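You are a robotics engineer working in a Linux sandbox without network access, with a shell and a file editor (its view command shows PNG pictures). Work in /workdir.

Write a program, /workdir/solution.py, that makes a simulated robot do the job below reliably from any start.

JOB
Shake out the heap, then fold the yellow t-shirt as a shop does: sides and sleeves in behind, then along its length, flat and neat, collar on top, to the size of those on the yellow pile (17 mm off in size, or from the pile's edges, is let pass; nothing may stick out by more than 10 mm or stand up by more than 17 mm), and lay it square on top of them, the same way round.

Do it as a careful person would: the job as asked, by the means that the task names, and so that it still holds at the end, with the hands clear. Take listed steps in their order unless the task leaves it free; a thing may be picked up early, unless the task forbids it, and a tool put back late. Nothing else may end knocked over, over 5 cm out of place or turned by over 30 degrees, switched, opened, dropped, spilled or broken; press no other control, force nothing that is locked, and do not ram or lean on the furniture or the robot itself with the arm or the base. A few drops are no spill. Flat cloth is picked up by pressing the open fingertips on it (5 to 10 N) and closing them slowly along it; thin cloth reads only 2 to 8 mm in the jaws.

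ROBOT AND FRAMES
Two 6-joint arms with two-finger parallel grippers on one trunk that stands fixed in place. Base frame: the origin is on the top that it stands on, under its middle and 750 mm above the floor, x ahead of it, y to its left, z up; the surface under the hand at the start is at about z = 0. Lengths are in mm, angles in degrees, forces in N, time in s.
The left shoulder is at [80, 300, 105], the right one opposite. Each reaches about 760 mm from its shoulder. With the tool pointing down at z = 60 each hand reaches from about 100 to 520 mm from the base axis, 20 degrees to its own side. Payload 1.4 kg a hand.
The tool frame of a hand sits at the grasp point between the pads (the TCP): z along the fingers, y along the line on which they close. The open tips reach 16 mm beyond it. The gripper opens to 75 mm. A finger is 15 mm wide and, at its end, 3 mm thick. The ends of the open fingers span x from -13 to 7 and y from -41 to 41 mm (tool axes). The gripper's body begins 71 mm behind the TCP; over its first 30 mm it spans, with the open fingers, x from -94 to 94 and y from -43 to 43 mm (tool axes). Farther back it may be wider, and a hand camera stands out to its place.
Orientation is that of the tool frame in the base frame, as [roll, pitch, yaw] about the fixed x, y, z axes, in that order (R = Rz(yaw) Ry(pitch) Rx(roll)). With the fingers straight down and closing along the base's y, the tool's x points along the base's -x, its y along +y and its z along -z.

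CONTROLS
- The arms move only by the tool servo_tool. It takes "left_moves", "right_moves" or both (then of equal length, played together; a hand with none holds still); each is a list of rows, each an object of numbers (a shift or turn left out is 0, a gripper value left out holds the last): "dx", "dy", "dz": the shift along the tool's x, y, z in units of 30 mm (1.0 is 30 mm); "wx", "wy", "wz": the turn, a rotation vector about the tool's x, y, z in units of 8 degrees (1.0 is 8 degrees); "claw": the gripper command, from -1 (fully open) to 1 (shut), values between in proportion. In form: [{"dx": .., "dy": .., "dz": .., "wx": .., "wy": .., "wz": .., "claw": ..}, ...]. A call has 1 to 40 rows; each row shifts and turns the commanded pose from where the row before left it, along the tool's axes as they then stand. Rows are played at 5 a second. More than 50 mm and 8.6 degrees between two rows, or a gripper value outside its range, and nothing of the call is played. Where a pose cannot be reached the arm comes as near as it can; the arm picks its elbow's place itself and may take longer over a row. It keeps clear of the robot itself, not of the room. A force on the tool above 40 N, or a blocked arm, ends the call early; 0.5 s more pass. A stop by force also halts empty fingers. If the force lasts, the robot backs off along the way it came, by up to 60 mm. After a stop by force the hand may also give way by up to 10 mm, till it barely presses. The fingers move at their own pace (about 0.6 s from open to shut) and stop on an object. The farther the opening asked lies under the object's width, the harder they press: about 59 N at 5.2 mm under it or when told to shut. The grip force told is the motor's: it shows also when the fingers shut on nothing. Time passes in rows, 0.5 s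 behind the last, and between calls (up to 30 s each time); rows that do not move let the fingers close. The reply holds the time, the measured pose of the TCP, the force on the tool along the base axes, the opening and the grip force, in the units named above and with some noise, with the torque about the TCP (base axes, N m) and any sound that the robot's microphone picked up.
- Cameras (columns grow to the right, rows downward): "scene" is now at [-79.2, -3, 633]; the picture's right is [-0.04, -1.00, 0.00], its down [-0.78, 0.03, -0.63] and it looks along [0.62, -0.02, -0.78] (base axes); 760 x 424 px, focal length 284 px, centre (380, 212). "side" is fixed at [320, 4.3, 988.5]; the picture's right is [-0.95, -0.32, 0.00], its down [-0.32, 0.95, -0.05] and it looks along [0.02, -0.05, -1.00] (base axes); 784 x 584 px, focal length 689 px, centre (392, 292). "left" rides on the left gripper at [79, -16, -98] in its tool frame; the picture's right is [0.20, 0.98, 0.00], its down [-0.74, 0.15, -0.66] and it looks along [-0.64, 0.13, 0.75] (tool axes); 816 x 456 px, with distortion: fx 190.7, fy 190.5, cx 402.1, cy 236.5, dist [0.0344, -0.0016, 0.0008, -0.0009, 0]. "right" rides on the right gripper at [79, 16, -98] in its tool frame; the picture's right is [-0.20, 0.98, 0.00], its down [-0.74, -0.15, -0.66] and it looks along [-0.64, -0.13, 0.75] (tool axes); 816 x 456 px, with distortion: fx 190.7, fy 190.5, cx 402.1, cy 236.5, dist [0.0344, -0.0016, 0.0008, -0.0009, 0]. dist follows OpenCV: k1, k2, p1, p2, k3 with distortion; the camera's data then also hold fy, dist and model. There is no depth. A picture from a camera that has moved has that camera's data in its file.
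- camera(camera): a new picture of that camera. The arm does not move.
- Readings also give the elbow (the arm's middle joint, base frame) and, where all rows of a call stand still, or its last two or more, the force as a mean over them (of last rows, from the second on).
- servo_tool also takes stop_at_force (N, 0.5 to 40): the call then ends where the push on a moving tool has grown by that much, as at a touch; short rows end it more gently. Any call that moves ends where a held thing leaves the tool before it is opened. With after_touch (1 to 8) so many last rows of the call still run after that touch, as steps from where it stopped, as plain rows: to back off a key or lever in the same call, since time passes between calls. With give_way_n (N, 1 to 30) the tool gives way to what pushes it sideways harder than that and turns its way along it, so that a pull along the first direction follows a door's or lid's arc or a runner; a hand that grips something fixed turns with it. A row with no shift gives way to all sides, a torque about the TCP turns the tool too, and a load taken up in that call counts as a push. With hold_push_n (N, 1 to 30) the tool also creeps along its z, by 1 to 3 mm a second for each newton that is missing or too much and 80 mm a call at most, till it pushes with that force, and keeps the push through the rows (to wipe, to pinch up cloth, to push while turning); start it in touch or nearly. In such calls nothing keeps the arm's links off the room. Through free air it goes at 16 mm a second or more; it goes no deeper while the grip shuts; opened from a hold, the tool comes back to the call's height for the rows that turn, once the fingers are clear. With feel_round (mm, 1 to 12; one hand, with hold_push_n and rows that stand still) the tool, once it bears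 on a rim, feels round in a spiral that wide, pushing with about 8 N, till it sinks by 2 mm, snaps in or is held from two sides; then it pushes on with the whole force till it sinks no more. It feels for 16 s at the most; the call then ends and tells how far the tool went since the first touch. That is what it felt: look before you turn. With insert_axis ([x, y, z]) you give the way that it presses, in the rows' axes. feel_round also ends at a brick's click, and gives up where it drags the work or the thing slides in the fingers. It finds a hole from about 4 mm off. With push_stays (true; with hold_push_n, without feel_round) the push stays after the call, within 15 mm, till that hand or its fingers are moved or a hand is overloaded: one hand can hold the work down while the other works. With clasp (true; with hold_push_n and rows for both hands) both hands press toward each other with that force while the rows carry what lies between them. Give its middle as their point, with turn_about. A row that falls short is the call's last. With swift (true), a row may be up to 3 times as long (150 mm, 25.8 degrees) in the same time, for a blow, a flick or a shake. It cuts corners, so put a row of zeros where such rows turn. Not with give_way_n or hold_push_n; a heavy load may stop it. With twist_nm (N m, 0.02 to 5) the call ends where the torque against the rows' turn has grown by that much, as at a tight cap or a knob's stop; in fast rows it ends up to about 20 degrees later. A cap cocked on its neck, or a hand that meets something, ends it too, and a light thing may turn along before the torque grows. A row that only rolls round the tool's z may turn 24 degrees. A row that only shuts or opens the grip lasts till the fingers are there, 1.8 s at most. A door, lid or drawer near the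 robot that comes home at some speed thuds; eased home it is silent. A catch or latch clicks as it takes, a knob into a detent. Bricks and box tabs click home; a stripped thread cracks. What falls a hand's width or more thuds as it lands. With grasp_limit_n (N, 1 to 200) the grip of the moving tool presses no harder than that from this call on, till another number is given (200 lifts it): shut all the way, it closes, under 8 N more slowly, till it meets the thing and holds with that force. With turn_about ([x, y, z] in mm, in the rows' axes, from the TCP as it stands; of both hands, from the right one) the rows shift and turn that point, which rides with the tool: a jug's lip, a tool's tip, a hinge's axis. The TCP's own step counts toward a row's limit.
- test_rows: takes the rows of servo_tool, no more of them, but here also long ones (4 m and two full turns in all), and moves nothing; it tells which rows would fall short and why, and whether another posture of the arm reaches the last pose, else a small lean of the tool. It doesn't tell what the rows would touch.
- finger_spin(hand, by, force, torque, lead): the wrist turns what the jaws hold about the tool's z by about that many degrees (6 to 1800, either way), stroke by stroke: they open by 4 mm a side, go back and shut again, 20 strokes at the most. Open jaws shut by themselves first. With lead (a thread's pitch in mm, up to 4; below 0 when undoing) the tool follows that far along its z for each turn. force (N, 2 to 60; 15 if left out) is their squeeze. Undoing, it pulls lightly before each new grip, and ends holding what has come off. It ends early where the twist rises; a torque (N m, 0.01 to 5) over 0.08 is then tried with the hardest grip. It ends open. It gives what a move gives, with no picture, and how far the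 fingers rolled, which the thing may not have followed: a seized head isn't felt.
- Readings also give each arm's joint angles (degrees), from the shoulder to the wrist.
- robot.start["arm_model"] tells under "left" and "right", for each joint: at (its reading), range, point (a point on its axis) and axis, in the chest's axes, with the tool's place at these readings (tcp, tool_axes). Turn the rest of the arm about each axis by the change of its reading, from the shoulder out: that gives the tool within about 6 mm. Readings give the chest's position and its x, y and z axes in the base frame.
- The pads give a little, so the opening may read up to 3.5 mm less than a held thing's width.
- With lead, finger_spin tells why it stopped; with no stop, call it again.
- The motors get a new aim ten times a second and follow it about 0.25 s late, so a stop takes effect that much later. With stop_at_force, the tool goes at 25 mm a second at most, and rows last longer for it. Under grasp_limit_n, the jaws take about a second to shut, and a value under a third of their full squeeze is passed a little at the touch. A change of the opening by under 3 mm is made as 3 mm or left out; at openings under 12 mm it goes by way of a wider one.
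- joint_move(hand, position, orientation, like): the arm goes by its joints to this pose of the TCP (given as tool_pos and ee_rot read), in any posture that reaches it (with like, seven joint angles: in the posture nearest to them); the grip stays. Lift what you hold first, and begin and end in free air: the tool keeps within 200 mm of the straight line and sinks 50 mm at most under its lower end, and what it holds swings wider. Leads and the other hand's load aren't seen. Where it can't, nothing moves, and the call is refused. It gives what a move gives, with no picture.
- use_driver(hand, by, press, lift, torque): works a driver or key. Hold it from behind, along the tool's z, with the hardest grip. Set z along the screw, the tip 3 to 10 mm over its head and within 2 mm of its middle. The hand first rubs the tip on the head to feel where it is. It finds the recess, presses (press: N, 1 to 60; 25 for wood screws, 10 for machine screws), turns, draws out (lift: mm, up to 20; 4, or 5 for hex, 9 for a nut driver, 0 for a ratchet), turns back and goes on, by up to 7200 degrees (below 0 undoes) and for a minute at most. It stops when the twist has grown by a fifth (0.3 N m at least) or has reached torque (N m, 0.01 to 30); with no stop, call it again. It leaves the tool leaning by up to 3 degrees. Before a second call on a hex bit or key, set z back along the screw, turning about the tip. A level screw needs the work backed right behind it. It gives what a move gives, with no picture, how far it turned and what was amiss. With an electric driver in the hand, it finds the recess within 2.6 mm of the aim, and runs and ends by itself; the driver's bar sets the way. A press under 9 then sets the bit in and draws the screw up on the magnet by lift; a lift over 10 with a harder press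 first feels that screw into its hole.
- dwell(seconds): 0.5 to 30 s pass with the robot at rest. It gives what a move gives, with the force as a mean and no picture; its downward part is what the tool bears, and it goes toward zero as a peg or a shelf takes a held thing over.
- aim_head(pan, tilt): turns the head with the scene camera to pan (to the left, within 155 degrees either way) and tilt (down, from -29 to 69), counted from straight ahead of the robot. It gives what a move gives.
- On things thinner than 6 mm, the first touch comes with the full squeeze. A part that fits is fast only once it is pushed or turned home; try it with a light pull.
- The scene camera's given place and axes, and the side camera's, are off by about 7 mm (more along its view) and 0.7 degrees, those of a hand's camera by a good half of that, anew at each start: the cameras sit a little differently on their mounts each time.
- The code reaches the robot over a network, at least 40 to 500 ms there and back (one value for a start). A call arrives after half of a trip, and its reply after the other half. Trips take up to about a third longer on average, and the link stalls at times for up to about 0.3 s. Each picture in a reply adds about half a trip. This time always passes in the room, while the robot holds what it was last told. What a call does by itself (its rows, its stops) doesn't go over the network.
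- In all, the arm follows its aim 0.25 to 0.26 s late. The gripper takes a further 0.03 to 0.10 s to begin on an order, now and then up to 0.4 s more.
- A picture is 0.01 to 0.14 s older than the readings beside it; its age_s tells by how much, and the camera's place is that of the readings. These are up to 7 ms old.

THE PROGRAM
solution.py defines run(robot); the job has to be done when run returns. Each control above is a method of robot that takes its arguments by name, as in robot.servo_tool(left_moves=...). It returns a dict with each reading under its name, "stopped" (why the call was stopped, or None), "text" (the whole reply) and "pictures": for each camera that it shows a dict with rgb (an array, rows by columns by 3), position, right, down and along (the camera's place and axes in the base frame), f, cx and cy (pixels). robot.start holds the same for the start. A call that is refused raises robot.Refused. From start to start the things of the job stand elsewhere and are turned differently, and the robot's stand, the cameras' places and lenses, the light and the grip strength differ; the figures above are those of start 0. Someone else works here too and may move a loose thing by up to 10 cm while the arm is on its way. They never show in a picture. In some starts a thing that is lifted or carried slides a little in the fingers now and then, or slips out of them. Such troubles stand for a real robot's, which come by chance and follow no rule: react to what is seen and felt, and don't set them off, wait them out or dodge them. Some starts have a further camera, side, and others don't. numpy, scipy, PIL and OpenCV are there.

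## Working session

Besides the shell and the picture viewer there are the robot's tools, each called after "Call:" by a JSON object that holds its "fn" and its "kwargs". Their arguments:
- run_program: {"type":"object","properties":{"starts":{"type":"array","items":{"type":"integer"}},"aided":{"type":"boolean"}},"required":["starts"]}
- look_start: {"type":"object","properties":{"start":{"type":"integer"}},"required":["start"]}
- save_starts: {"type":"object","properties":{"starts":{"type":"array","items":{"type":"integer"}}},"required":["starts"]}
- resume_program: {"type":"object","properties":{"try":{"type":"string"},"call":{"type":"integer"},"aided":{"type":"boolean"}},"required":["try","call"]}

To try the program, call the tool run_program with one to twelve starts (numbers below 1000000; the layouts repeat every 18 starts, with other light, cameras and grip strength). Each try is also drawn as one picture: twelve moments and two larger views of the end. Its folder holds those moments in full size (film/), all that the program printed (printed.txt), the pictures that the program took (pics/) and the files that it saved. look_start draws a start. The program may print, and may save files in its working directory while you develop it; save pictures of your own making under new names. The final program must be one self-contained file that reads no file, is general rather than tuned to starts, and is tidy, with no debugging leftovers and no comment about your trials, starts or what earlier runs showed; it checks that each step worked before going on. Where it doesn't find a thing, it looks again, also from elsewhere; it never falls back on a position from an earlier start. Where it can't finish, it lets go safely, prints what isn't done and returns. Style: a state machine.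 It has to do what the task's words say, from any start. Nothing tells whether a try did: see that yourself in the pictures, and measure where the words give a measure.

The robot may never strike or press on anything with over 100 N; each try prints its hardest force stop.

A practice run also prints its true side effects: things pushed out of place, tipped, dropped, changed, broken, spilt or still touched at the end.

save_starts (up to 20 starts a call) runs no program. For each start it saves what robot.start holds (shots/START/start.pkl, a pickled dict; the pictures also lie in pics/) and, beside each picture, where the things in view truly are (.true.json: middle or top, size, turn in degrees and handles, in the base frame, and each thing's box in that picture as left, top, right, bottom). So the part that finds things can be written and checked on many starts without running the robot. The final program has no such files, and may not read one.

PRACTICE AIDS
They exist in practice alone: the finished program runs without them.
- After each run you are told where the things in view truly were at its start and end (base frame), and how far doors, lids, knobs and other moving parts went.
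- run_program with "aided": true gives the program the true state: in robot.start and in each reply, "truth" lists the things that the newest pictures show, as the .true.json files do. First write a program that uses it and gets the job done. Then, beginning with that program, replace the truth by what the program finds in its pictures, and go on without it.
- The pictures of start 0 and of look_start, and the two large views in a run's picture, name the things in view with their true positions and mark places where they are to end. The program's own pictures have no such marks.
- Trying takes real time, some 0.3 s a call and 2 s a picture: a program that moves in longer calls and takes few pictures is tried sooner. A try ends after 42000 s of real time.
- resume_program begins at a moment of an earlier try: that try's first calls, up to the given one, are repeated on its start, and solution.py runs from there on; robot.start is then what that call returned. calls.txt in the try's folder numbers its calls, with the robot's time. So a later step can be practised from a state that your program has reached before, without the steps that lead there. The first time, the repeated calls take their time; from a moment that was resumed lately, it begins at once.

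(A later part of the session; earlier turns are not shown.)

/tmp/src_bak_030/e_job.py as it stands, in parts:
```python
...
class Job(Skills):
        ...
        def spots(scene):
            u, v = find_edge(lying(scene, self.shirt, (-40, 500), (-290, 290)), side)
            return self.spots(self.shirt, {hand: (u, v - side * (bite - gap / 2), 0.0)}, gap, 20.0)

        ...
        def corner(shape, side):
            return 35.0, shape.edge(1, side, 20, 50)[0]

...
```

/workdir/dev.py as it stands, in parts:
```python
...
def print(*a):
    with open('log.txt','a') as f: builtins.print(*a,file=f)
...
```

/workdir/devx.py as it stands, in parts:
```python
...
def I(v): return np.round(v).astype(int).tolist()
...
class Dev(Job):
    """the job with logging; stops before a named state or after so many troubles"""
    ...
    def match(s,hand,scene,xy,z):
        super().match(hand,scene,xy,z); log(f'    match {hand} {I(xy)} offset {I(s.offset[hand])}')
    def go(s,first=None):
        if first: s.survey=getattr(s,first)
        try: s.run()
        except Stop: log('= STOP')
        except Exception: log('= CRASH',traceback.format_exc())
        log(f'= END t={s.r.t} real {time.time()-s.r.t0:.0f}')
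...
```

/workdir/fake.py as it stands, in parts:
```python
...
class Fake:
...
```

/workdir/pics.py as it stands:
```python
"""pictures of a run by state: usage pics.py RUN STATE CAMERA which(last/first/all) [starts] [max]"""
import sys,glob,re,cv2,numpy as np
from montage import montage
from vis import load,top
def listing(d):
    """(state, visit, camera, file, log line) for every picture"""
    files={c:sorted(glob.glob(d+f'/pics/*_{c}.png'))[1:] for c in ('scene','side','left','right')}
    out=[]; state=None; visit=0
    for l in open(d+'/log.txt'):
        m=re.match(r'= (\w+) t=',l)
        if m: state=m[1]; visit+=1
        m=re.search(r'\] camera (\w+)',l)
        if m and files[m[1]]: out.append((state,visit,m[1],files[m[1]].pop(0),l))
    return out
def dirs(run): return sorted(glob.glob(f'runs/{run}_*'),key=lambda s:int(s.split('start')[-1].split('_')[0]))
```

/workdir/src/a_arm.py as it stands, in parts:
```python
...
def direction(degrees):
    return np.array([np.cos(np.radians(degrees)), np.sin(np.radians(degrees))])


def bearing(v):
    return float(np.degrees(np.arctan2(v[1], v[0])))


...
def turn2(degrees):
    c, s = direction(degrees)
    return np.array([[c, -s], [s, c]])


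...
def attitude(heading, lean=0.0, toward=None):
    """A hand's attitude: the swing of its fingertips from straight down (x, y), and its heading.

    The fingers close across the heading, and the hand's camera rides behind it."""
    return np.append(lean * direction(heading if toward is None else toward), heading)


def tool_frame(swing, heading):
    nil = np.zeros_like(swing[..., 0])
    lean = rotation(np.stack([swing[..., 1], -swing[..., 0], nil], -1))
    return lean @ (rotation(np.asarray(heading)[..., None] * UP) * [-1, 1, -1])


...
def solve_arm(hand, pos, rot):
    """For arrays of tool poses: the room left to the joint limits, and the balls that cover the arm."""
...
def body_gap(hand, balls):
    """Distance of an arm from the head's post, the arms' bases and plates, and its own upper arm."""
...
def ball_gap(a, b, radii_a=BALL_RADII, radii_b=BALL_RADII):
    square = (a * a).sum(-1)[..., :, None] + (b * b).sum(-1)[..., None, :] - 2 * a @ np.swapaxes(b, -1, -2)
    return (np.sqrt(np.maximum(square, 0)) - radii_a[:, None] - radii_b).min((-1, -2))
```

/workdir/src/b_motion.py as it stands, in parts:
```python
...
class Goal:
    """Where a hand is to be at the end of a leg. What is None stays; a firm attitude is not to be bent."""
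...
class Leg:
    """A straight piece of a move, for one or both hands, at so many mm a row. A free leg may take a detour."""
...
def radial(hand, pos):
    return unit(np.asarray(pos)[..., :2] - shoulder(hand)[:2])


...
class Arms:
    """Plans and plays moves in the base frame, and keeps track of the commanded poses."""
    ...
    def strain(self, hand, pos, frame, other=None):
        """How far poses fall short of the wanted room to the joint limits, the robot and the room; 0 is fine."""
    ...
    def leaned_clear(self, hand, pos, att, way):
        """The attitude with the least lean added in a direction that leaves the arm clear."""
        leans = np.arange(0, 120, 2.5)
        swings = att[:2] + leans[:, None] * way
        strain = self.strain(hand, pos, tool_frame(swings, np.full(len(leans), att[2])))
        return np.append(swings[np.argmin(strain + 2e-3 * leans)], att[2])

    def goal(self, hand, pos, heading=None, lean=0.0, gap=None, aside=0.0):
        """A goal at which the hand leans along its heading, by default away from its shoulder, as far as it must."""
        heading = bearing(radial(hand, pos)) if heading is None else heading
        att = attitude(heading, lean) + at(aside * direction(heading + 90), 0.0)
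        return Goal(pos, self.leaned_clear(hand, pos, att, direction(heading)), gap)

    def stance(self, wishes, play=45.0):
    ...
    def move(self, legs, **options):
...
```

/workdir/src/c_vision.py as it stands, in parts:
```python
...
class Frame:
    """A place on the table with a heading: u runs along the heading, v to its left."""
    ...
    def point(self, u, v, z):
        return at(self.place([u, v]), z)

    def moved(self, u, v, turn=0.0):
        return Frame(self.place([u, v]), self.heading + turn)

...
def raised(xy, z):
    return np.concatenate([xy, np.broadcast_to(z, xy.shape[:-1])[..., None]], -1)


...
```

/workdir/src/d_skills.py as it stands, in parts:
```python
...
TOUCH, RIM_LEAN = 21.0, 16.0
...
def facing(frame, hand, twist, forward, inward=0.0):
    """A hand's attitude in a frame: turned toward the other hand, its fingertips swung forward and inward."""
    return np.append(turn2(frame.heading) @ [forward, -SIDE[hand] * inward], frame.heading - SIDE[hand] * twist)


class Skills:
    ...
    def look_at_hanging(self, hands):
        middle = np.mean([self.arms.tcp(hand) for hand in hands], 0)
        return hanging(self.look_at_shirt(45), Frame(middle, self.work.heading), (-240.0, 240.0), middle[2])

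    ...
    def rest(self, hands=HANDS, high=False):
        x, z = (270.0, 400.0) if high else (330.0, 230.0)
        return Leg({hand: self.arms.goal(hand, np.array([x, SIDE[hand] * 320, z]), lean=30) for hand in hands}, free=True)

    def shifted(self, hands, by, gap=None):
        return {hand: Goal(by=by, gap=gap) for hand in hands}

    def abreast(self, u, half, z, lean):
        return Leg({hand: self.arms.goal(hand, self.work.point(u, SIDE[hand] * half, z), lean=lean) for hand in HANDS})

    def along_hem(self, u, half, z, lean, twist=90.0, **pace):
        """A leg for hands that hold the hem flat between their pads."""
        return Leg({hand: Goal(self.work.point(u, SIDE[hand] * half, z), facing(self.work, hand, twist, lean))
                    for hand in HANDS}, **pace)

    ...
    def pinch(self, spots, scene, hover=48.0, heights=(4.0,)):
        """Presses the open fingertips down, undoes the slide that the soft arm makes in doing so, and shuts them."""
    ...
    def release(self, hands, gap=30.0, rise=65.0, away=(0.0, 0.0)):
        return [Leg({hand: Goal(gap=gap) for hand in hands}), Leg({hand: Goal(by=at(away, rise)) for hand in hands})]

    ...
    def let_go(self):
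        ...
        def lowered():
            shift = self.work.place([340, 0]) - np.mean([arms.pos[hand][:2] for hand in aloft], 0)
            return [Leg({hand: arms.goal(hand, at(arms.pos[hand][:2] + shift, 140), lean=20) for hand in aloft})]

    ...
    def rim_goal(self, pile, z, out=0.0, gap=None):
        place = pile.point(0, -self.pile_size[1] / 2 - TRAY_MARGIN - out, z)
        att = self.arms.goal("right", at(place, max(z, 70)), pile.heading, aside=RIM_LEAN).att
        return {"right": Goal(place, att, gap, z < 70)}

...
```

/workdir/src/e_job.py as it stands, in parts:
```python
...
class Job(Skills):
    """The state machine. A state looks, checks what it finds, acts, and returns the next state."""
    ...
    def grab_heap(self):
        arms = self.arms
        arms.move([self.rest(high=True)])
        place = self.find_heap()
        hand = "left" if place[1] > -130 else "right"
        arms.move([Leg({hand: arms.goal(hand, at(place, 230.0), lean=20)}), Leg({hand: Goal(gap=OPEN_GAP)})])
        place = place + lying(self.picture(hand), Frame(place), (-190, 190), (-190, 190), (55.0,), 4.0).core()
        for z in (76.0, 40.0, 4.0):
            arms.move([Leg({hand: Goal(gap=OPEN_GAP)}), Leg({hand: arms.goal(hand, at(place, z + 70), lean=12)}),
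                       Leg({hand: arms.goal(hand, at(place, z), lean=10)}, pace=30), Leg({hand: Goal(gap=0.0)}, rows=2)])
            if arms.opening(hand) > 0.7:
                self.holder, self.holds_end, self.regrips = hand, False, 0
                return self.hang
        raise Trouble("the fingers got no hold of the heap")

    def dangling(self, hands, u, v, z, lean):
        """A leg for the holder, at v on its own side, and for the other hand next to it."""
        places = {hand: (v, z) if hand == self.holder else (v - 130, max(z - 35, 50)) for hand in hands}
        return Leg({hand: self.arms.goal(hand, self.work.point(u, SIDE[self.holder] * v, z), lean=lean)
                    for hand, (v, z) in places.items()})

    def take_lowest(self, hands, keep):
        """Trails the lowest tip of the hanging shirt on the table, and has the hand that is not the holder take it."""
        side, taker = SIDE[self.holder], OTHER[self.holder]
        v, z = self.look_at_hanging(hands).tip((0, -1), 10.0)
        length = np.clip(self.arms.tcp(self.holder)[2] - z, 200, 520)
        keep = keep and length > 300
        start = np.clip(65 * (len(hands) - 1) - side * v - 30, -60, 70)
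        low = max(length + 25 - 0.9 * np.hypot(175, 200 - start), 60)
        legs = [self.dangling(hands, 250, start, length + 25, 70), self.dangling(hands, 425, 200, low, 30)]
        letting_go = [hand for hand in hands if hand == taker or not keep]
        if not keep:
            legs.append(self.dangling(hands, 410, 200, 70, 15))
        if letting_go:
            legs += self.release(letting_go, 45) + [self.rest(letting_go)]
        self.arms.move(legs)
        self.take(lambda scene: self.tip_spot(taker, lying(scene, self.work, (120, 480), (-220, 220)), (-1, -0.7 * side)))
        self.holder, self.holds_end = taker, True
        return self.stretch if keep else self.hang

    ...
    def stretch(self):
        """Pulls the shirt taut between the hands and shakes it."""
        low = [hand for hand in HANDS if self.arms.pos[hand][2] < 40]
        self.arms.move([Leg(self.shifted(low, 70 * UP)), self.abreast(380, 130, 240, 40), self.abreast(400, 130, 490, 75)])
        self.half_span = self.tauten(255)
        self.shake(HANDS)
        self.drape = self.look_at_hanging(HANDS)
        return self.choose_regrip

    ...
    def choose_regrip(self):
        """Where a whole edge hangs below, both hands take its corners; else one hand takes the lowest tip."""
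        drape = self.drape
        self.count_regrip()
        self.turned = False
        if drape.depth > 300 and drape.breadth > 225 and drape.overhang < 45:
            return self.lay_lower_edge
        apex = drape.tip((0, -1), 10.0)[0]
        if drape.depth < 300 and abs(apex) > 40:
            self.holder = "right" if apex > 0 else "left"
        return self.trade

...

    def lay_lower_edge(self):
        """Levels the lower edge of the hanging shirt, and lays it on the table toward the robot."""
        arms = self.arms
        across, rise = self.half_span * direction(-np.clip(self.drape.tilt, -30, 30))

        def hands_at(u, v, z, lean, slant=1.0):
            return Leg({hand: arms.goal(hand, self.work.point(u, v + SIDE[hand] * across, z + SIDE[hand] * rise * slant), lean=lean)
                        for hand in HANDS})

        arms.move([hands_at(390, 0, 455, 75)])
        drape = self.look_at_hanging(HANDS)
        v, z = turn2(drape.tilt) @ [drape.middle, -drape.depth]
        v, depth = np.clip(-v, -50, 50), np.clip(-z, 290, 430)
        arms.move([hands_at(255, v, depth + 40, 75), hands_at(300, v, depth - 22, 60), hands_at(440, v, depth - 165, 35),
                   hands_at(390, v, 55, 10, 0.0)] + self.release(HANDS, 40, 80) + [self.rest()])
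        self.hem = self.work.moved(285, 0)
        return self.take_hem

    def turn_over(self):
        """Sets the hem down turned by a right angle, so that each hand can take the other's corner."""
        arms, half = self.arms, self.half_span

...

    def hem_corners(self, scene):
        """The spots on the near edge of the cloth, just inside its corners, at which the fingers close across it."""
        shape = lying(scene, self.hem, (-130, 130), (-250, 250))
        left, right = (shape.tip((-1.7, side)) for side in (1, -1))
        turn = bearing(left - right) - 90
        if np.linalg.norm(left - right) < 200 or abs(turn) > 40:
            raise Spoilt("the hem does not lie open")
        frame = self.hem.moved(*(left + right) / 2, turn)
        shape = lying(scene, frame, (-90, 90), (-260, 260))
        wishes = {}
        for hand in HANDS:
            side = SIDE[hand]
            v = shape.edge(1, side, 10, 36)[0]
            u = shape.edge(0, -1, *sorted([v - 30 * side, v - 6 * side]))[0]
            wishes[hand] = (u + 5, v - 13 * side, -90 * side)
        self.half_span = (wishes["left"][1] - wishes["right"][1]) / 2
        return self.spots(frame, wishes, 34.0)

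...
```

```bash
cd /workdir && sed -i 's/drape.overhang < 45/drape.overhang < 55/' src/e_job.py && cat > dry2.py <<'EOF'
import sys,os; sys.path.insert(0,'/workdir')
from fake import Fake
os.makedirs('/tmp/f_start0',exist_ok=True); os.chdir('/tmp/f_start0'); open('log.txt','w')
exec(open('/workdir/devx.py').read())
plan=Arms.plan; notes=[]
def plan2(s,legs,start=None):
    out=plan(s,legs,start)
    if out[2]>0.45:
        o=f'STRAIN {out[2]:.2f}'
        for h,t in out[0].items():
            fr=tool_frame(t[:,3:5],t[:,5]); sl,B=solve_arm(h,t[:,:3],fr); st=s.strain(h,t[:,:3],fr); k=st.argmax()
            if st[k]>0.4: o+=f' [{h} {k}/{len(t)} {I(t[k,:6])} slack {sl[k]:.0f} body {body_gap(h,B)[k]:.0f}]'
        notes.append(o)
    return out
Arms.plan=plan2
class D:
    def __init__(s,**k): s.__dict__.update(k)
    def tip(s,*a): return s.t
def job():
    r=Fake((396,297,113),(398,-297,119),40); j=Job(r); j.pile=Frame((310,-395)); j.pile_size=np.array([224,186.])
    j.edges=[(direction(a),o) for a,o in ((0,555),(90,425),(180,200),(-90,900))]; j.arms.walls=j.edges[1:3]
    j.match=lambda *a:None; j.look_at_shirt=lambda *a:None; j.arms.move([j.rest()]); return j
def show(name,j,f):
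    t=j.arms.reading['t']
    try: f()
    except Trouble as e: notes.append('TROUBLE '+str(e))
    print(name,f"{j.arms.reading['t']-t:.1f}s",*notes); notes.clear()
def tip_take(j,dx=0,dy=0):
    def take(f):
        h=OTHER[j.holder]; side=SIDE[j.holder]
        j.pinch(j.spots(j.work,{h:(282+dx,side*(14+dy),side*51)},42.),None)
    return take
if __name__=='__main__':
  for L in (200,320,420,520):
    for v in (-40,40):
        j=job(); j.holder='left'; j.holds_end=True; j.arms.move([Leg({'left':Goal(np.array([300,50,30.]),attitude(-40),0.)},free=True)])
        j.look_at_hanging=lambda h:D(t=(v,535-L)); j.take=tip_take(j,20,30); show(f'hang {L} {v}',j,j.hang)
        if L>300:
            j.tauten=lambda *a:j.arms.move([j.abreast(400,230,490,75)]) or 230; show('  stretch',j,j.stretch); show('  trade',j,j.trade); show('  stretch',j,j.stretch)
  for half,tilt,dep in ((150,0,420),(165,30,390),(165,-30,330),(220,0,340),(220,20,400),(190,-24,300)):
    j=job(); j.arms.move([j.abreast(400,half,490,75)]); j.half_span=half; j.drape=D(tilt=tilt); j.look_at_hanging=lambda h:D(tilt=0,middle=-2*tilt,depth=dep)
    show(f'lay {half} {tilt} {dep}',j,j.lay_lower_edge)
  j=job(); j.arms.gap=dict(left=0.,right=0.); j.arms.move([j.along_hem(420,146,490,82)]); j.half_span=146; show('turn',j,j.turn_over)
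  for fr in (Frame((303,-30),78),Frame((285,-30),90),Frame((303,-30),65),Frame((285,0),0),Frame((285,30),20),Frame((115,0),0)):
    j=job(); sp=j.spots(fr,{h:(0,SIDE[h]*142,-90*SIDE[h]) for h in HANDS},34.)
    j.take=lambda f:j.pinch(sp,None); j.half_span=142; j.tauten=lambda *a:150; j.look_at_hanging=lambda h:D(depths=lambda:[0])
    show(f'take {I(fr.origin)} {fr.heading} {[I(s.att) for s in sp.values()]}',j,j.take_hem)
    j.holder='left'; j.look_at_hanging=lambda h:D(t=(0,100)); j.take=tip_take(j); show('  trade',j,j.trade)
EOF
python dry2.py
```

```text
hang 200 -40 4.6s STRAIN 1.41 [left 5/68 [305, 37, 468, 79, -87, -7] slack 53 body 191] STRAIN 1.41 [left 5/78 [305, 37, 468, 79, -87, -7] slack 53 body 191] STRAIN 1.41 [left 5/87 [305, 37, 468, 79, -87, -7] slack 53 body 191] STRAIN 1.41 [left 5/82 [305, 37, 468, 79, -87, -7] slack 53 body 191] TROUBLE no clear way for the arm
hang 200 40 17.0s
hang 320 -40 4.6s STRAIN 1.45 [left 4/41 [301, 36, 484, 79, -89, -16] slack 57 body 203] TROUBLE no clear way for the arm
  stretch 5.7s
  trade 1.5s STRAIN 1.85 [left 16/74 [250, 70, 330, 84, -102, -4] slack -6 body 12] STRAIN 1.85 [left 16/83 [250, 70, 330, 84, -102, -4] slack -6 body 12] STRAIN 1.85 [left 16/90 [250, 70, 330, 84, -102, -4] slack -6 body 12] STRAIN 1.85 [left 16/84 [250, 70, 330, 84, -102, -4] slack -6 body 12] TROUBLE no clear way for the arm
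  stretch 5.7s
hang 320 40 13.8s STRAIN 0.59
  stretch 5.7s
  trade 1.5s STRAIN 1.62 [left 16/74 [250, 60, 295, 78, -99, -6] slack -4 body -1] STRAIN 1.62 [left 16/83 [250, 60, 295, 78, -99, -6] slack -4 body -1] STRAIN 1.62 [left 16/90 [250, 60, 295, 78, -99, -6] slack -4 body -1] STRAIN 1.62 [left 16/84 [250, 60, 295, 78, -99, -6] slack -4 body -1] TROUBLE no clear way for the arm
  stretch 5.7s
hang 420 -40 13.4s STRAIN 0.48 STRAIN 0.51
  stretch 5.7s
  trade 15.1s STRAIN 0.64 STRAIN 0.64 STRAIN 0.64 STRAIN 0.64 STRAIN 0.65
  stretch 0.0s STRAIN 1.30 TROUBLE no clear way for the arm
hang 420 40 13.6s STRAIN 0.64
  stretch 5.7s
  trade 12.7s
  stretch 6.3s
hang 520 -40 13.0s
  stretch 5.7s
  trade 12.5s
  stretch 5.7s
hang 520 40 13.6s
  stretch 5.9s
  trade 12.3s
  stretch 5.7s
lay 150 0 420 5.8s
lay 165 30 390 6.8s
lay 165 -30 330 6.6s
lay 220 0 340 5.8s
lay 220 20 400 6.6s
lay 190 -24 300 6.4s
turn 8.3s
take [303, -30] 78.0 [[0, 0, -12], [0, 0, 148]] 14.7s
  trade 13.5s
take [285, -30] 90.0 [[10, 1, 5], [9, -4, 155]] 15.5s STRAIN 0.59 [right 0/51 [427, -30, -21, 9, -4, 155] slack 8 body 199]
  trade 13.5s
take [303, -30] 65.0 [[0, 0, -25], [0, 0, 145]] 13.9s
  trade 13.5s
take [285, 0] 0.0 [[0, 0, -90], [0, 0, 90]] 10.5s
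  trade 13.5s
take [285, 30] 20.0 [[0, 0, -70], [0, 0, 110]] 11.1s
  trade 13.5s
take [115, 0] 0.0 [[0, 0, -55], [7, 7, 45]] 9.9s
  trade 13.5s/workdir/src/b_motion.py:237: UserWarning: Gimbal lock detected. Setting third angle to zero since it is not possible to uniquely determine all angles.
  self.reading = self.robot.servo_tool(**moves, **options)
```

```bash
cd /workdir && cat > /tmp/m.py <<'EOF'
import sys; sys.path.insert(0,'/workdir')
from dry2 import *
j=job(); a=j.arms
for x,y in ((250,-60),(250,70),(270,70),(255,150),(255,220),(280,150),(330,45),(425,200)):
    o=[]
    for z in range(200,561,40):
        pos=np.array([x,y,z],float); h=bearing(radial('left',pos)); L=np.arange(-10,121,5.)
        st=a.strain('left',pos,tool_frame(L[:,None]*direction(h),np.full(len(L),h)))
        ok=L[st<0.05]; o.append(f'{z}:'+(f'{ok.min():.0f}-{ok.max():.0f}' if len(ok) else f'x{st.min():.1f}@{L[st.argmin()]:.0f}'))
    print(x,y,*o)
EOF
python /tmp/m.py 2>/dev/null
```

```text
250 -60 200:20-105 240:30-110 280:35-115 320:45-120 360:50-75 400:60-80 440:70-85 480:80-95 520:90-105 560:95-120
250 70 200:15-35 240:25-40 280:30-40 320:40-50 360:45-55 400:55-60 440:65-70 480:75-75 520:80-85 560:90-95
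270 70 200:15-40 240:25-40 280:30-45 320:40-50 360:45-55 400:55-65 440:65-70 480:75-80 520:85-85 560:90-95
255 150 200:15-25 240:25-30 280:35-35 320:40-40 360:50-50 400:55-55 440:65-65 480:70-75 520:80-80 560:90-90
255 220 200:15-30 240:25-35 280:35-40 320:45-45 360:50-55 400:60-60 440:65-70 480:75-80 520:80-90 560:90-95
280 150 200:15-35 240:25-35 280:30-40 320:40-45 360:50-55 400:55-60 440:65-70 480:70-75 520:80-85 560:90-95
330 45 200:20-105 240:25-60 280:35-60 320:40-65 360:50-70 400:55-75 440:65-85 480:75-90 520:85-100 560:95-110
425 200 200:20-105 240:25-110 280:35-115 320:40-120 360:50-120 400:60-120 440:65-120 480:75-120 520:85-120 560:95-120
```

```bash
cd /workdir && python - <<'EOF'
import re
p='src/b_motion.py'; s=open(p).read()
s=s.replace('''    def goal(self, hand, pos, heading=None, lean=0.0, gap=None, aside=0.0):
        """A goal at which the hand leans along its heading, by default away from its shoulder, as far as it must."""
        heading = bearing(radial(hand, pos)) if heading is None else heading
        att = attitude(heading, lean) + at(aside * direction(heading + 90), 0.0)
        return Goal(pos, self.leaned_clear(hand, pos, att, direction(heading)), gap)
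''','''    def goal(self, hand, pos):
        """A goal at which the hand leans away from its shoulder, the more the higher it is."""
        return Goal(pos, attitude(bearing(radial(hand, pos)), max(0.21 * (pos[2] - 105), 10.0)))
''')
open(p,'w').write(s)
p='src/d_skills.py'; s=open(p).read()
s=s.replace("np.array([x, SIDE[hand] * 320, z]), lean=30)","np.array([x, SIDE[hand] * 320, z]))")
s=s.replace('''    def abreast(self, u, half, z, lean):
        return Leg({hand: self.arms.goal(hand, self.work.point(u, SIDE[hand] * half, z), lean=lean) for hand in HANDS})
''','''    def abreast(self, u, half, z, v=0.0, turn=0.0, rise=0.0):
        """A leg for both hands to the two sides of a place, turned about it or with the left one raised."""
        frame = self.work.moved(u, v, turn)
        return Leg({hand: self.arms.goal(hand, frame.point(0, SIDE[hand] * half, z + SIDE[hand] * rise)) for hand in HANDS})
''')
s=s.replace("at(arms.pos[hand][:2] + shift, 140), lean=20)","at(arms.pos[hand][:2] + shift, 140))")
s=s.replace('''        att = self.arms.goal("right", at(place, max(z, 70)), pile.heading, aside=RIM_LEAN).att
''','''        att = self.arms.leaned_clear("right", at(place, max(z, 70)), facing(pile, "right", 0, 0, RIM_LEAN), direction(pile.heading))
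''')
open(p,'w').write(s)
p='src/e_job.py'; s=open(p).read()
s=s.replace("at(place, 230.0), lean=20)","at(place, 230.0))").replace("at(place, z + 70), lean=12)","at(place, z + 70))").replace("at(place, z), lean=10)","at(place, z))")
s=s.replace("def dangling(self, hands, u, v, z, lean):","def dangling(self, hands, u, v, z):").replace("SIDE[self.holder] * v, z), lean=lean)","SIDE[self.holder] * v, z))")
s=re.sub(r"(self\.dangling\(\w+, [^,]+, [^,]+, [^,]+), \d+\)",r"\1)",s)
s=s.replace("self.abreast(380, 130, 240, 40), self.abreast(400, 130, 490, 75)","self.abreast(380, 130, 240), self.abreast(400, 130, 490)")
old=s[s.index('    def lay_lower_edge(self):'):s.index('    def hem_corners(')]
new='''    def lay_lower_edge(self):
        """Levels the lower edge of the hanging shirt, and lays it on the table toward the robot."""
        half, rise = self.half_span * direction(-np.clip(self.drape.tilt, -30, 30))
        self.arms.move([self.abreast(390, half, 455, rise=rise)])
        drape = self.look_at_hanging(HANDS)
        v, z = turn2(drape.tilt) @ [drape.middle, -drape.depth]
        v, depth = np.clip(-v, -50, 50), np.clip(-z, 290, 430)
        self.arms.move([self.abreast(u, half, depth + z, v, rise=rise) for u, z in ((260, 40), (300, -22), (440, -165))]
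                       + [self.abreast(390, half, 55, v)] + self.release(HANDS, 40, 80) + [self.rest()])
        self.hem = self.work.moved(285, 0)
        return self.take_hem

    def turn_over(self):
        """Sets the hem down turned by a right angle, so that each hand can take the other's corner."""
        way_down = ((380, 30, 450, -45), (370, 90, 380, -80), (350, 110, 190, -90), (305, -20, 40, -102))
        self.arms.move([self.abreast(u, self.half_span, z, v, turn) for u, v, z, turn in way_down]
                       + self.release(HANDS, 40, 80) + [self.rest()])
        self.hem, self.turned = self.work.moved(303, -30, 78), True
        return self.take_hem

'''
s=s.replace(old,new)
open(p,'w').write(s)
s=open('dry2.py').read()
s=s.replace(",490,75)",",490)"); open('dry2.py','w').write(s)
EOF
grep -n "dangling(\|lean=" src/*.py; python dry2.py 2>/dev/null
```

```text
src/a_arm.py:48:def attitude(heading, lean=0.0, toward=None):
src/e_job.py:64:    def dangling(self, hands, u, v, z):
src/e_job.py:78:        legs = [self.dangling(hands, 250, start, length + 25), self.dangling(hands, 425, 200, low)]
src/e_job.py:81:            legs.append(self.dangling(hands, 410, 200, 70))
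src/e_job.py:94:                        Leg({**self.dangling(hands, 330, 40, 220).goals, **self.rest([other]).goals}),
src/e_job.py:95:                        self.dangling(hands, 320, 45, 535)])
src/e_job.py:127:        self.arms.move([self.dangling(HANDS, 350, 65, 520)])
hang 200 -40 15.2s
hang 200 40 15.6s
hang 320 -40 13.4s
  stretch 5.9s
  trade 14.3s STRAIN 0.48
  stretch 5.9s
hang 320 40 13.8s
  stretch 5.9s
  trade 13.7s
  stretch 6.1s
hang 420 -40 13.0s
  stretch 5.9s
  trade 13.7s
  stretch 6.9s STRAIN 1.13
hang 420 40 13.4s
  stretch 5.9s
  trade 12.3s
  stretch 6.7s
hang 520 -40 12.6s
  stretch 5.9s
  trade 12.3s
  stretch 5.9s
hang 520 40 13.4s
  stretch 6.1s
  trade 12.1s
  stretch 5.9s
lay 150 0 420 5.8s
lay 165 30 390 7.0s
lay 165 -30 330 6.8s
lay 220 0 340 5.4s
lay 220 20 400 6.4s
lay 190 -24 300 6.4s
turn 8.3s
take [303, -30] 78.0 [[0, 0, -12], [0, 0, 148]] 14.7s
  trade 13.3s
take [285, -30] 90.0 [[10, 1, 5], [9, -4, 155]] 15.5s STRAIN 0.59 [right 0/51 [427, -30, -21, 9, -4, 155] slack 8 body 199]
  trade 13.3s
take [303, -30] 65.0 [[0, 0, -25], [0, 0, 145]] 13.9s
  trade 13.3s
take [285, 0] 0.0 [[0, 0, -90], [0, 0, 90]] 10.5s
  trade 13.3s
take [285, 30] 20.0 [[0, 0, -70], [0, 0, 110]] 11.1s
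  trade 13.3s
take [115, 0] 0.0 [[0, 0, -55], [7, 7, 45]] 9.9s
  trade 13.3s
```

```bash
cd /workdir && cat > /tmp/m.py <<'EOF'
import sys; sys.path.insert(0,'/workdir')
import dry2
from dry2 import *
def plan3(s,legs,start=None):
    out=plan(s,legs,start)
    if out[2]>0.45 and len(out[0])==2:
        T=out[0]; B={h:solve_arm(h,t[:,:3],tool_frame(t[:,3:5],t[:,5]))[1] for h,t in T.items()}
        g=ball_gap(B['left'],B['right']); k=g.argmin(); print(out[2],k,out[1],I(g),I(T['left'][k]),I(T['right'][k]),I(T['left'][0]),I(T['right'][0]))
    return out
Arms.plan=plan3
L,v=420,-40
j=job(); j.holder='left'; j.holds_end=True; j.arms.move([Leg({'left':Goal(np.array([300,50,30.]),attitude(-40),0.)},free=True)])
j.look_at_hanging=lambda h:D(t=(v,535-L)); j.take=tip_take(j,20,30); show(f'hang {L} {v}',j,j.hang)
j.tauten=lambda *a:j.arms.move([j.abreast(400,230,490)]) or 230; show('  stretch',j,j.stretch); show('  trade',j,j.trade); show('  stretch',j,j.stretch)
EOF
python /tmp/m.py 2>/dev/null
```

```text
hang 420 -40 13.0s
  stretch 5.9s
  trade 13.7s
1.1278522346624615 6 [6, 26, 44] [31, 24, 21, 20, 15, 7, -2, 5, 13, 19, 23, 29, 38, 42, 45, 51, 55, 58, 63, 70, 78, 81, 83, 85, 90, 96, 102, 107, 111, 116, 120, 125, 130, 134, 139, 144, 149, 154, 157, 158, 159, 160, 160, 161, 162] [302, -44, 53, 0, 0, -51, 0] [425, -200, 187, 17, 5, 15, 1] [302, -44, -17, 0, 0, -51, 1] [425, -200, 187, 17, 5, 15, 1]
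  stretch 6.9s
```

```bash
cd /workdir && python - <<'EOF'
p='src/e_job.py'; s=open(p).read()
s=s.replace('''        low = [hand for hand in HANDS if self.arms.pos[hand][2] < 40]
        self.arms.move([Leg(self.shifted(low, 70 * UP)), self.abreast''','''        lift = Leg({self.holder: Goal(by=at(SIDE[self.holder] * 30 * direction(self.work.heading + 90), 70))})
        self.arms.move([lift, self.abreast''')
s=s.replace("start = np.clip(65 * (len(hands) - 1) - side * v - 30, -60, 70)","start = np.clip(65 * (len(hands) - 1) - side * v - 40, -70, 60)")
s=s.replace("np.hypot(175, 200 - start)","np.hypot(175, 205 - start)").replace("(hands, 425, 200, low)","(hands, 425, 205, low)")
open(p,'w').write(s)
s=open('dry2.py').read()
s=s.replace("""heading""","heading").replace("side*51)},42.),None)\n","side*51)},42.),None)\n"); open('dry2.py','w').write(s)
EOF
python dry2.py 2>/dev/null | grep -c STRAIN; python dry2.py 2>/dev/null | grep "STRAIN\|TROUBLE"
cat > solution.py <<'EOF'
exec(open('/workdir/devx.py').read())
@guarded
def run(robot):
    j=Dev(robot); j.limit=270; j.max_troubles=4; j.stop_at='fold_side'; j.go()
EOF
```

```text
4
  trade 13.7s STRAIN 0.56
hang 420 -40 13.2s STRAIN 0.55
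  trade 13.3s STRAIN 0.56
take [285, -30] 90.0 [[10, 1, 5], [9, -4, 155]] 15.5s STRAIN 0.59 [right 0/51 [427, -30, -21, 9, -4, 155] slack 8 body 199]
```

Call:
{"fn": "run_program", "kwargs": {"starts": [108,109,110,111,112,113,115,117,120,122,123,125]}}

```text
start 108: the program ran to its end; ended at 277 s after 173 calls; force stops 0; side effects: rs tray was pushed out of place; rs tee is still touched; picture: runs/044_start108/film.png
truly, at the start (base frame, mm): yellow t-shirt middle [381.0, 74.0, 33.0], its own corners (two of the hem, then the upper outer ends) [[393.0, 96.0, 1.0], [394.0, 44.0, 2.0], [430.0, -3.0, 1.0], [323.0, 112.0, 1.0]], the middle of its top edge [388.0, 49.0, 69.0], 18% lying open; folded yellow t-shirt middle [365.0, -352.0, 35.0], turned 111.0 degrees; folded yellow t-shirt middle [362.0, -348.0, 14.0], turned 109.0 degrees; stock tray middle [364.0, -349.0, 11.0], turned 110.0 degrees
truly, at the end (base frame, mm): yellow t-shirt middle [395.0, 52.0, 20.0], its own corners (two of the hem, then the upper outer ends) [[284.0, 91.0, 2.0], [434.0, 201.0, 1.0], [329.0, 45.0, 1.0], [464.0, 85.0, 24.0]], the middle of its top edge [359.0, 39.0, 24.0], 23% lying open; folded yellow t-shirt middle [323.0, -406.0, 14.0], turned 90.0 degrees; stock tray middle [325.0, -407.0, 11.0], turned 90.0 degrees; folded yellow t-shirt middle [325.0, -411.0, 35.0], turned 91.0 degrees

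start 109: the program ran to its end; ended at 274 s after 160 calls; force stops 0; side effects: rs tee is still touched; picture: runs/044_start109/film.png
truly, at the start (base frame, mm): yellow t-shirt middle [381.0, -38.0, 33.0], its own corners (two of the hem, then the upper outer ends) [[398.0, -19.0, 1.0], [385.0, -70.0, 2.0], [409.0, -125.0, 1.0], [335.0, 14.0, 1.0]], the middle of its top edge [381.0, -64.0, 69.0], 18% lying open; folded yellow t-shirt middle [323.0, -430.0, 35.0], turned 84.0 degrees; folded yellow t-shirt middle [323.0, -419.0, 14.0], turned 82.0 degrees; stock tray middle [323.0, -427.0, 11.0], turned 83.0 degrees
truly, at the end (base frame, mm): yellow t-shirt middle [413.0, -1.0, 441.0], its own corners (two of the hem, then the upper outer ends) [[422.0, 151.0, 262.0], [423.0, -146.0, 241.0], [398.0, -216.0, 495.0], [399.0, 215.0, 478.0]], the middle of its top edge [414.0, 10.0, 441.0], 15% lying open

start 110: the program ran to its end; ended at 275 s after 147 calls; force stops 0; side effects: rs tee is still touched; picture: runs/044_start110/film.png
truly, at the start (base frame, mm): yellow t-shirt middle [352.0, 95.0, 33.0], its own corners (two of the hem, then the upper outer ends) [[365.0, 117.0, 1.0], [364.0, 65.0, 2.0], [399.0, 17.0, 1.0], [296.0, 136.0, 1.0]], the middle of its top edge [359.0, 70.0, 69.0], 18% lying open; folded yellow t-shirt middle [308.0, -399.0, 35.0], turned 72.0 degrees; folded yellow t-shirt middle [310.0, -394.0, 14.0], turned 70.0 degrees; stock tray middle [309.0, -396.0, 11.0], turned 71.0 degrees
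truly, at the end (base frame, mm): yellow t-shirt middle [367.0, -44.0, 18.0], its own corners (two of the hem, then the upper outer ends) [[273.0, 40.0, 2.0], [441.0, -52.0, 16.0], [358.0, 82.0, 1.0], [431.0, -222.0, 9.0]], the middle of its top edge [266.0, -70.0, 2.0], 28% lying open; folded yellow t-shirt middle [308.0, -399.0, 35.0], turned 72.0 degrees; folded yellow t-shirt middle [310.0, -394.0, 14.0], turned 70.0 degrees; stock tray middle [309.0, -396.0, 11.0], turned 71.0 degrees

start 111: the program ran to its end; ended at 271 s after 171 calls; force stops 0; side effects: rs tray was pushed out of place; rs tee is still touched; picture: runs/044_start111/film.png
truly, at the start (base frame, mm): yellow t-shirt middle [360.0, 333.0, 33.0], its own corners (two of the hem, then the upper outer ends) [[378.0, 351.0, 1.0], [363.0, 301.0, 2.0], [384.0, 245.0, 1.0], [317.0, 387.0, 1.0]], the middle of its top edge [359.0, 307.0, 69.0], 18% lying open; folded yellow t-shirt middle [322.0, 1.0, 35.0], turned 86.0 degrees; folded yellow t-shirt middle [322.0, 10.0, 14.0], turned 84.0 degrees; stock tray middle [323.0, 4.0, 11.0], turned 85.0 degrees
truly, at the end (base frame, mm): yellow t-shirt middle [428.0, -3.0, 442.0], its own corners (two of the hem, then the upper outer ends) [[394.0, -210.0, 455.0], [407.0, -30.0, 338.0], [397.0, 198.0, 487.0], [456.0, -98.0, 248.0]], the middle of its top edge [443.0, 6.0, 462.0], 16% lying open

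start 112: the program ran to its end; ended at 277 s after 159 calls; force stops 0; side effects: rs tray was pushed out of place; rs tee is still touched; picture: runs/044_start112/film.png
truly, at the start (base frame, mm): yellow t-shirt middle [324.0, 96.0, 33.0], its own corners (two of the hem, then the upper outer ends) [[340.0, 116.0, 1.0], [331.0, 64.0, 2.0], [358.0, 11.0, 1.0], [275.0, 145.0, 1.0]], the middle of its top edge [326.0, 70.0, 69.0], 18% lying open; folded yellow t-shirt middle [344.0, -266.0, 35.0], turned 119.0 degrees; folded yellow t-shirt middle [341.0, -258.0, 14.0], turned 117.0 degrees; stock tray middle [343.0, -263.0, 11.0], turned 118.0 degrees
truly, at the end (base frame, mm): yellow t-shirt middle [414.0, 16.0, 431.0], its own corners (two of the hem, then the upper outer ends) [[422.0, -118.0, 221.0], [422.0, 174.0, 259.0], [394.0, 217.0, 472.0], [404.0, -212.0, 466.0]], the middle of its top edge [408.0, 14.0, 427.0], 13% lying open

start 113: the program ran to its end; ended at 280 s after 160 calls; force stops 0; side effects: rs tray was pushed out of place; rs tee is still touched; picture: runs/044_start113/film.png
truly, at the start (base frame, mm): yellow t-shirt middle [311.0, 181.0, 33.0], its own corners (two of the hem, then the upper outer ends) [[332.0, 194.0, 1.0], [306.0, 149.0, 2.0], [314.0, 90.0, 1.0], [281.0, 243.0, 1.0]], the middle of its top edge [304.0, 155.0, 69.0], 18% lying open; folded yellow t-shirt middle [294.0, -223.0, 35.0], turned 99.0 degrees; folded yellow t-shirt middle [290.0, -223.0, 14.0], turned 98.0 degrees; stock tray middle [293.0, -220.0, 11.0], turned 99.0 degrees
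truly, at the end (base frame, mm): yellow t-shirt middle [363.0, -80.0, 21.0], its own corners (two of the hem, then the upper outer ends) [[346.0, -226.0, 2.0], [273.0, -49.0, 5.0], [480.0, -64.0, 5.0], [352.0, -111.0, 1.0]], the middle of its top edge [354.0, -48.0, 16.0], 19% lying open; folded yellow t-shirt middle [306.0, -388.0, 35.0], turned 93.0 degrees; folded yellow t-shirt middle [302.0, -384.0, 14.0], turned 91.0 degrees; stock tray middle [306.0, -385.0, 11.0], turned 92.0 degrees

start 115: the program ran to its end; ended at 277 s after 158 calls; force stops 0; side effects: rs tee is still touched; picture: runs/044_start115/film.png
truly, at the start (base frame, mm): yellow t-shirt middle [318.0, -63.0, 33.0], its own corners (two of the hem, then the upper outer ends) [[333.0, -43.0, 1.0], [326.0, -94.0, 2.0], [356.0, -146.0, 1.0], [266.0, -17.0, 1.0]], the middle of its top edge [322.0, -90.0, 69.0], 18% lying open; folded yellow t-shirt middle [293.0, -483.0, 35.0], turned 95.0 degrees; folded yellow t-shirt middle [289.0, -481.0, 14.0], turned 94.0 degrees; stock tray middle [293.0, -480.0, 11.0], turned 94.0 degrees
truly, at the end (base frame, mm): yellow t-shirt middle [411.0, 146.0, 91.0], its own corners (two of the hem, then the upper outer ends) [[268.0, 56.0, 4.0], [388.0, 184.0, 2.0], [413.0, 208.0, 271.0], [391.0, 69.0, 9.0]], the middle of its top edge [386.0, 158.0, 125.0], 15% lying open

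start 117: the program ran to its end; ended at 274 s after 161 calls; force stops 0; side effects: rs tee is still touched; picture: runs/044_start117/film.png
truly, at the start (base frame, mm): yellow t-shirt middle [366.0, -91.0, 33.0], its own corners (two of the hem, then the upper outer ends) [[386.0, -76.0, 1.0], [365.0, -124.0, 2.0], [380.0, -182.0, 1.0], [329.0, -33.0, 1.0]], the middle of its top edge [362.0, -118.0, 69.0], 18% lying open; folded yellow t-shirt middle [294.0, -420.0, 35.0], turned 78.0 degrees; folded yellow t-shirt middle [295.0, -410.0, 14.0], turned 76.0 degrees; stock tray middle [294.0, -417.0, 11.0], turned 77.0 degrees
truly, at the end (base frame, mm): yellow t-shirt middle [382.0, -86.0, 34.0], its own corners (two of the hem, then the upper outer ends) [[290.0, 106.0, 7.0], [379.0, -53.0, 2.0], [422.0, -199.0, 135.0], [501.0, -102.0, 30.0]], the middle of its top edge [338.0, -75.0, 26.0], 33% lying open; folded yellow t-shirt middle [294.0, -420.0, 35.0], turned 78.0 degrees; folded yellow t-shirt middle [295.0, -410.0, 14.0], turned 76.0 degrees; stock tray middle [294.0, -417.0, 11.0], turned 77.0 degrees

start 120: the program ran to its end; ended at 273 s after 153 calls; force stops 0; side effects: rs tray was pushed out of place; rs tee is still touched; picture: runs/044_start120/film.png
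truly, at the start (base frame, mm): yellow t-shirt middle [409.0, 231.0, 33.0], its own corners (two of the hem, then the upper outer ends) [[415.0, 255.0, 1.0], [429.0, 205.0, 2.0], [477.0, 169.0, 1.0], [344.0, 253.0, 1.0]], the middle of its top edge [423.0, 208.0, 69.0], 18% lying open; folded yellow t-shirt middle [370.0, -207.0, 35.0], turned 85.0 degrees; folded yellow t-shirt middle [369.0, -198.0, 14.0], turned 84.0 degrees; stock tray middle [370.0, -204.0, 11.0], turned 85.0 degrees
truly, at the end (base frame, mm): yellow t-shirt middle [411.0, -2.0, 438.0], its own corners (two of the hem, then the upper outer ends) [[421.0, -209.0, 487.0], [391.0, -20.0, 347.0], [393.0, 227.0, 462.0], [414.0, -123.0, 252.0]], the middle of its top edge [417.0, 120.0, 335.0], 15% lying open

start 122: the program ran to its end; ended at 276 s after 132 calls; force stops 0; side effects: rs tray was pushed out of place; rs tee is still touched; picture: runs/044_start122/film.png
truly, at the start (base frame, mm): yellow t-shirt middle [216.0, 92.0, 33.0], its own corners (two of the hem, then the upper outer ends) [[210.0, 117.0, 1.0], [246.0, 79.0, 2.0], [305.0, 69.0, 1.0], [148.0, 82.0, 1.0]], the middle of its top edge [239.0, 78.0, 69.0], 18% lying open; folded yellow t-shirt middle [516.0, -195.0, 35.0], turned 126.0 degrees; folded yellow t-shirt middle [508.0, -186.0, 14.0], turned 125.0 degrees; stock tray middle [514.0, -193.0, 11.0], turned 126.0 degrees
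truly, at the end (base frame, mm): yellow t-shirt middle [371.0, 65.0, 20.0], its own corners (two of the hem, then the upper outer ends) [[396.0, 202.0, -49.0], [288.0, 38.0, 2.0], [437.0, 99.0, 12.0], [245.0, 45.0, 8.0]], the middle of its top edge [376.0, 18.0, 74.0], 24% lying open

start 123: the program ran to its end; ended at 272 s after 169 calls; force stops 0; side effects: rs tray was pushed out of place; rs tee is still touched; picture: runs/044_start123/film.png
truly, at the start (base frame, mm): yellow t-shirt middle [335.0, 71.0, 33.0], its own corners (two of the hem, then the upper outer ends) [[356.0, 85.0, 1.0], [331.0, 39.0, 2.0], [340.0, -20.0, 1.0], [303.0, 132.0, 1.0]], the middle of its top edge [328.0, 45.0, 69.0], 18% lying open; folded yellow t-shirt middle [286.0, -261.0, 35.0], turned 74.0 degrees; folded yellow t-shirt middle [287.0, -254.0, 14.0], turned 72.0 degrees; stock tray middle [286.0, -258.0, 11.0], turned 73.0 degrees
truly, at the end (base frame, mm): yellow t-shirt middle [396.0, 96.0, 42.0], its own corners (two of the hem, then the upper outer ends) [[407.0, 88.0, 2.0], [520.0, 79.0, -18.0], [294.0, -46.0, 7.0], [433.0, 202.0, 148.0]], the middle of its top edge [362.0, 142.0, 8.0], 25% lying open; folded yellow t-shirt middle [309.0, -381.0, 14.0], turned 88.0 degrees; stock tray middle [310.0, -384.0, 11.0], turned 89.0 degrees; folded yellow t-shirt middle [310.0, -387.0, 35.0], turned 89.0 degrees

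start 125: the program ran to its end; ended at 282 s after 143 calls; force stops 0; side effects: rs tray was pushed out of place; rs tee is still touched; picture: runs/044_start125/film.png
truly, at the start (base frame, mm): yellow t-shirt middle [327.0, 85.0, 33.0], its own corners (two of the hem, then the upper outer ends) [[347.0, 100.0, 1.0], [326.0, 52.0, 2.0], [338.0, -6.0, 1.0], [292.0, 144.0, 1.0]], the middle of its top edge [323.0, 59.0, 69.0], 18% lying open; folded yellow t-shirt middle [299.0, -328.0, 35.0], turned 115.0 degrees; folded yellow t-shirt middle [296.0, -321.0, 14.0], turned 113.0 degrees; stock tray middle [298.0, -325.0, 11.0], turned 114.0 degrees
truly, at the end (base frame, mm): yellow t-shirt middle [389.0, -105.0, 22.0], its own corners (two of the hem, then the upper outer ends) [[351.0, -172.0, 10.0], [436.0, -216.0, 21.0], [385.0, -77.0, 55.0], [379.0, 19.0, 1.0]], the middle of its top edge [445.0, -39.0, 2.0], 22% lying open; folded yellow t-shirt middle [310.0, -392.0, 35.0], turned 90.0 degrees; folded yellow t-shirt middle [308.0, -386.0, 14.0], turned 88.0 degrees; stock tray middle [310.0, -389.0, 11.0], turned 89.0 degrees
```

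```bash
cd /workdir && cat > ov.py <<'EOF'
import sys,glob,re
for d in sorted(glob.glob(f'runs/{sys.argv[1]}_start*'),key=lambda d:int(d.split('start')[-1])):
    n=d.split('start')[-1]
    if len(sys.argv)>2 and n not in sys.argv[2].split(','): continue
    o=[]
    for l in open(d+'/log.txt'):
        if not l.startswith('='): continue
        l=l[1:].strip()
        if l.startswith('hang area'):
            m=re.search(r'print (\d+).*half (\d+) tilt/dep/w/over/mid (.*)',l); t=eval(m[3])
            if o[-1].startswith(('hang','trade')): o[-1]+=f'(L{max(eval(re.search(r"depths (.*?\])",l)[1]))})' if sys.version_info>=(3,12) else ''
            else: o[-1]+=f'(h{m[2]} t{t[0]} d{t[1]} w{t[2]} o{t[3]}'+(' P' if int(m[1])>2000 else '')+')'
        elif l.startswith('TROUBLE'): o.append('!!'+l.split(' ',2)[2].split('|')[0].strip()[:28]+'!!')
        elif l.startswith('retry'): o.append('r:'+l.split()[2][:7])
        elif re.match(r'\w+ t=',l):
            s=l.split()[0]
            if s in ('choose_regrip','survey'): continue
            o.append(s+('@'+l.split('t=')[1].split('.')[0] if s in('grab_heap','spread','fold_side','take_hem','END','stack') else ''))
        else: o.append(l[:200])
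    print(n,' '.join(o)); print()
EOF
sed -i 's/+=f.(L{max(eval(re.search(r"depths (.\*?\\\])",l)\[1\]))}). if sys.version_info>=(3,12) else ../+="(L%d)"%max(eval(re.search(r"depths (.*?])",l)[1]))/' ov.py && python ov.py 044
```

```text
108 park_tray park_tray grab_heap@23 hang(L345) hang(L414) stretch(h220 t36 d199 w324 o28) trade(L301) stretch(h180 t-6 d294 w282 o5) trade(L350) stretch(h240 t-22 d173 w264 o151 P) trade(L293) stretch(h221 t-2 d227 w294 o10) trade(L303) stretch(h221 t-38 d162 w432 o37 P) trade(L377) stretch(h234 t-2 d222 w294 o-9) trade(L344) stretch(h221 t28 d154 w180 o87) trade(L210) hang STOP END@277

109 park_tray grab_heap@10 hang(L227) hang(L478) stretch(h202 t-38 d130 w300 o8) trade(L206) hang(L271) hang(L463) stretch(h221 t10 d212 w210 o79) trade(L244) hang(L376) stretch(h182 t40 d174 w174 o12) trade(L230) hang(L448) stretch(h243 t18 d202 w282 o78) trade(L308) stretch(h222 t4 d228 w300 o-7) STOP END@273

110 park_tray grab_heap@10 hang(L210) hang(L484) stretch(h240 t0 d261 w294 o-6) trade(L340) stretch(h242 t12 d198 w234 o93 P) trade(L269) hang(L222) hang(L466) stretch(h221 t-2 d207 w288 o2) trade(L255) hang(L427) stretch(h254 t-10 d182 w264 o110) trade(L251) hang STOP END@274

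111 park_tray park_tray grab_heap@25 hang(L322) hang(L342) stretch(h194 t-34 d161 w240 o102) trade(L274) hang(L460) stretch(h243 t8 d212 w234 o92 P) trade(L301) stretch(h234 t2 d249 w288 o1) trade(L343) stretch(h243 t40 d94 w294 o-10) trade(L244) hang(L410) stretch(h213 t0 d210 w282 o6) trade(L282) stretch(h202 t40 d101 w294 o-3) STOP END@271

112 park_tray park_tray grab_heap@23 hang(L386) hang(L423) stretch(h199 t-36 d201 w300 o-2) trade(L255) hang(L334) stretch(h162 t32 d226 w204 o84 P) trade(L299) stretch(h180 t2 d232 w252 o-5) trade(L285) stretch(h180 t-30 d125 w210 o132) trade(L212) hang(L472) stretch(h223 t24 d225 w294 o68 P) trade(L307) stretch(h221 t6 d250 w270 o12) STOP END@276

113 park_tray park_tray grab_heap@23 hang(L375) hang(L345) stretch(h198 t26 d193 w246 o83 P) trade(L289) stretch(h191 t-8 d246 w282 o1) trade(L294) stretch(h201 t-26 d171 w180 o98) trade(L252) hang(L494) stretch(h162 t22 d223 w252 o83 P) trade(L365) stretch(h217 t8 d199 w204 o11) trade(L291) stretch(h220 t-38 d157 w150 o109) trade(L223) hang STOP END@279

115 park_tray grab_heap@10 hang(L243) hang(L498) stretch(h195 t-10 d297 w288 o8) trade(L328) stretch(h218 t-36 d160 w312 o87) trade(L272) hang(L225) hang(L416) stretch(h200 t6 d86 w366 o48) trade(L160) hang(L326) stretch(h123 t14 d41 w300 o-8) trade(L95) hang(L261) hang(L482) stretch STOP END@276

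117 park_tray grab_heap@10 hang(L434) hang(L406) stretch(h198 t-16 d131 w258 o111) trade(L188) hang(L331) stretch(h178 t40 d165 w186 o-5) trade(L206) hang(L365) stretch(h214 t40 d188 w234 o-1) trade(L241) hang(L482) stretch(h260 t12 d225 w258 o87) trade(L338) stretch(h240 t0 d242 w294 o3) trade(L342) stretch STOP END@274

120 park_tray park_tray grab_heap@27 hang(L392) hang(L470) stretch(h254 t30 d204 w396 o63 P) trade(L332) stretch(h233 t0 d262 w282 o0) trade(L306) stretch(h203 t-40 d99 w288 o38) trade(L243) hang(L425) stretch(h217 t0 d220 w288 o9) trade(L270) hang(L458) stretch(h222 t14 d184 w294 o77) STOP END@272

122 park_tray park_tray grab_heap@30 hang(L221) hang(L377) stretch(h214 t32 d109 w240 o17) trade(L215) hang(L504) stretch(h259 t28 d221 w348 o70) trade(L317) stretch(h223 t-2 d244 w282 o6) trade(L316) stretch(h222 t32 d142 w276 o11) trade(L219) hang STOP END@275

123 park_tray park_tray grab_heap@21 hang(L415) hang(L422) stretch(h202 t40 d188 w210 o33) trade(L228) hang(L516) stretch(h213 t-40 d186 w264 o5) trade(L238) hang(L209) hang(L432) stretch(h223 t12 d225 w234 o70) trade(L318) stretch(h221 t6 d238 w276 o7) trade(L315) stretch(h223 t8 d216 w258 o90) trade(L331) stretch STOP END@272

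125 park_tray park_tray grab_heap@25 hang(L396) hang(L130) hang(L340) stretch(h201 t26 d207 w246 o40) trade(L282) stretch(h178 t40 d229 w204 o39) trade(L265) hang(L307) stretch(h182 t34 d217 w240 o87) trade(L280) hang(L335) stretch(h160 t-4 d141 w240 o78 P) trade(L194) hang STOP END@282
```

```bash
cd /workdir && python sheet.py 044 hang 108,109,110,111,112,113,115 8
```

```text
73
```

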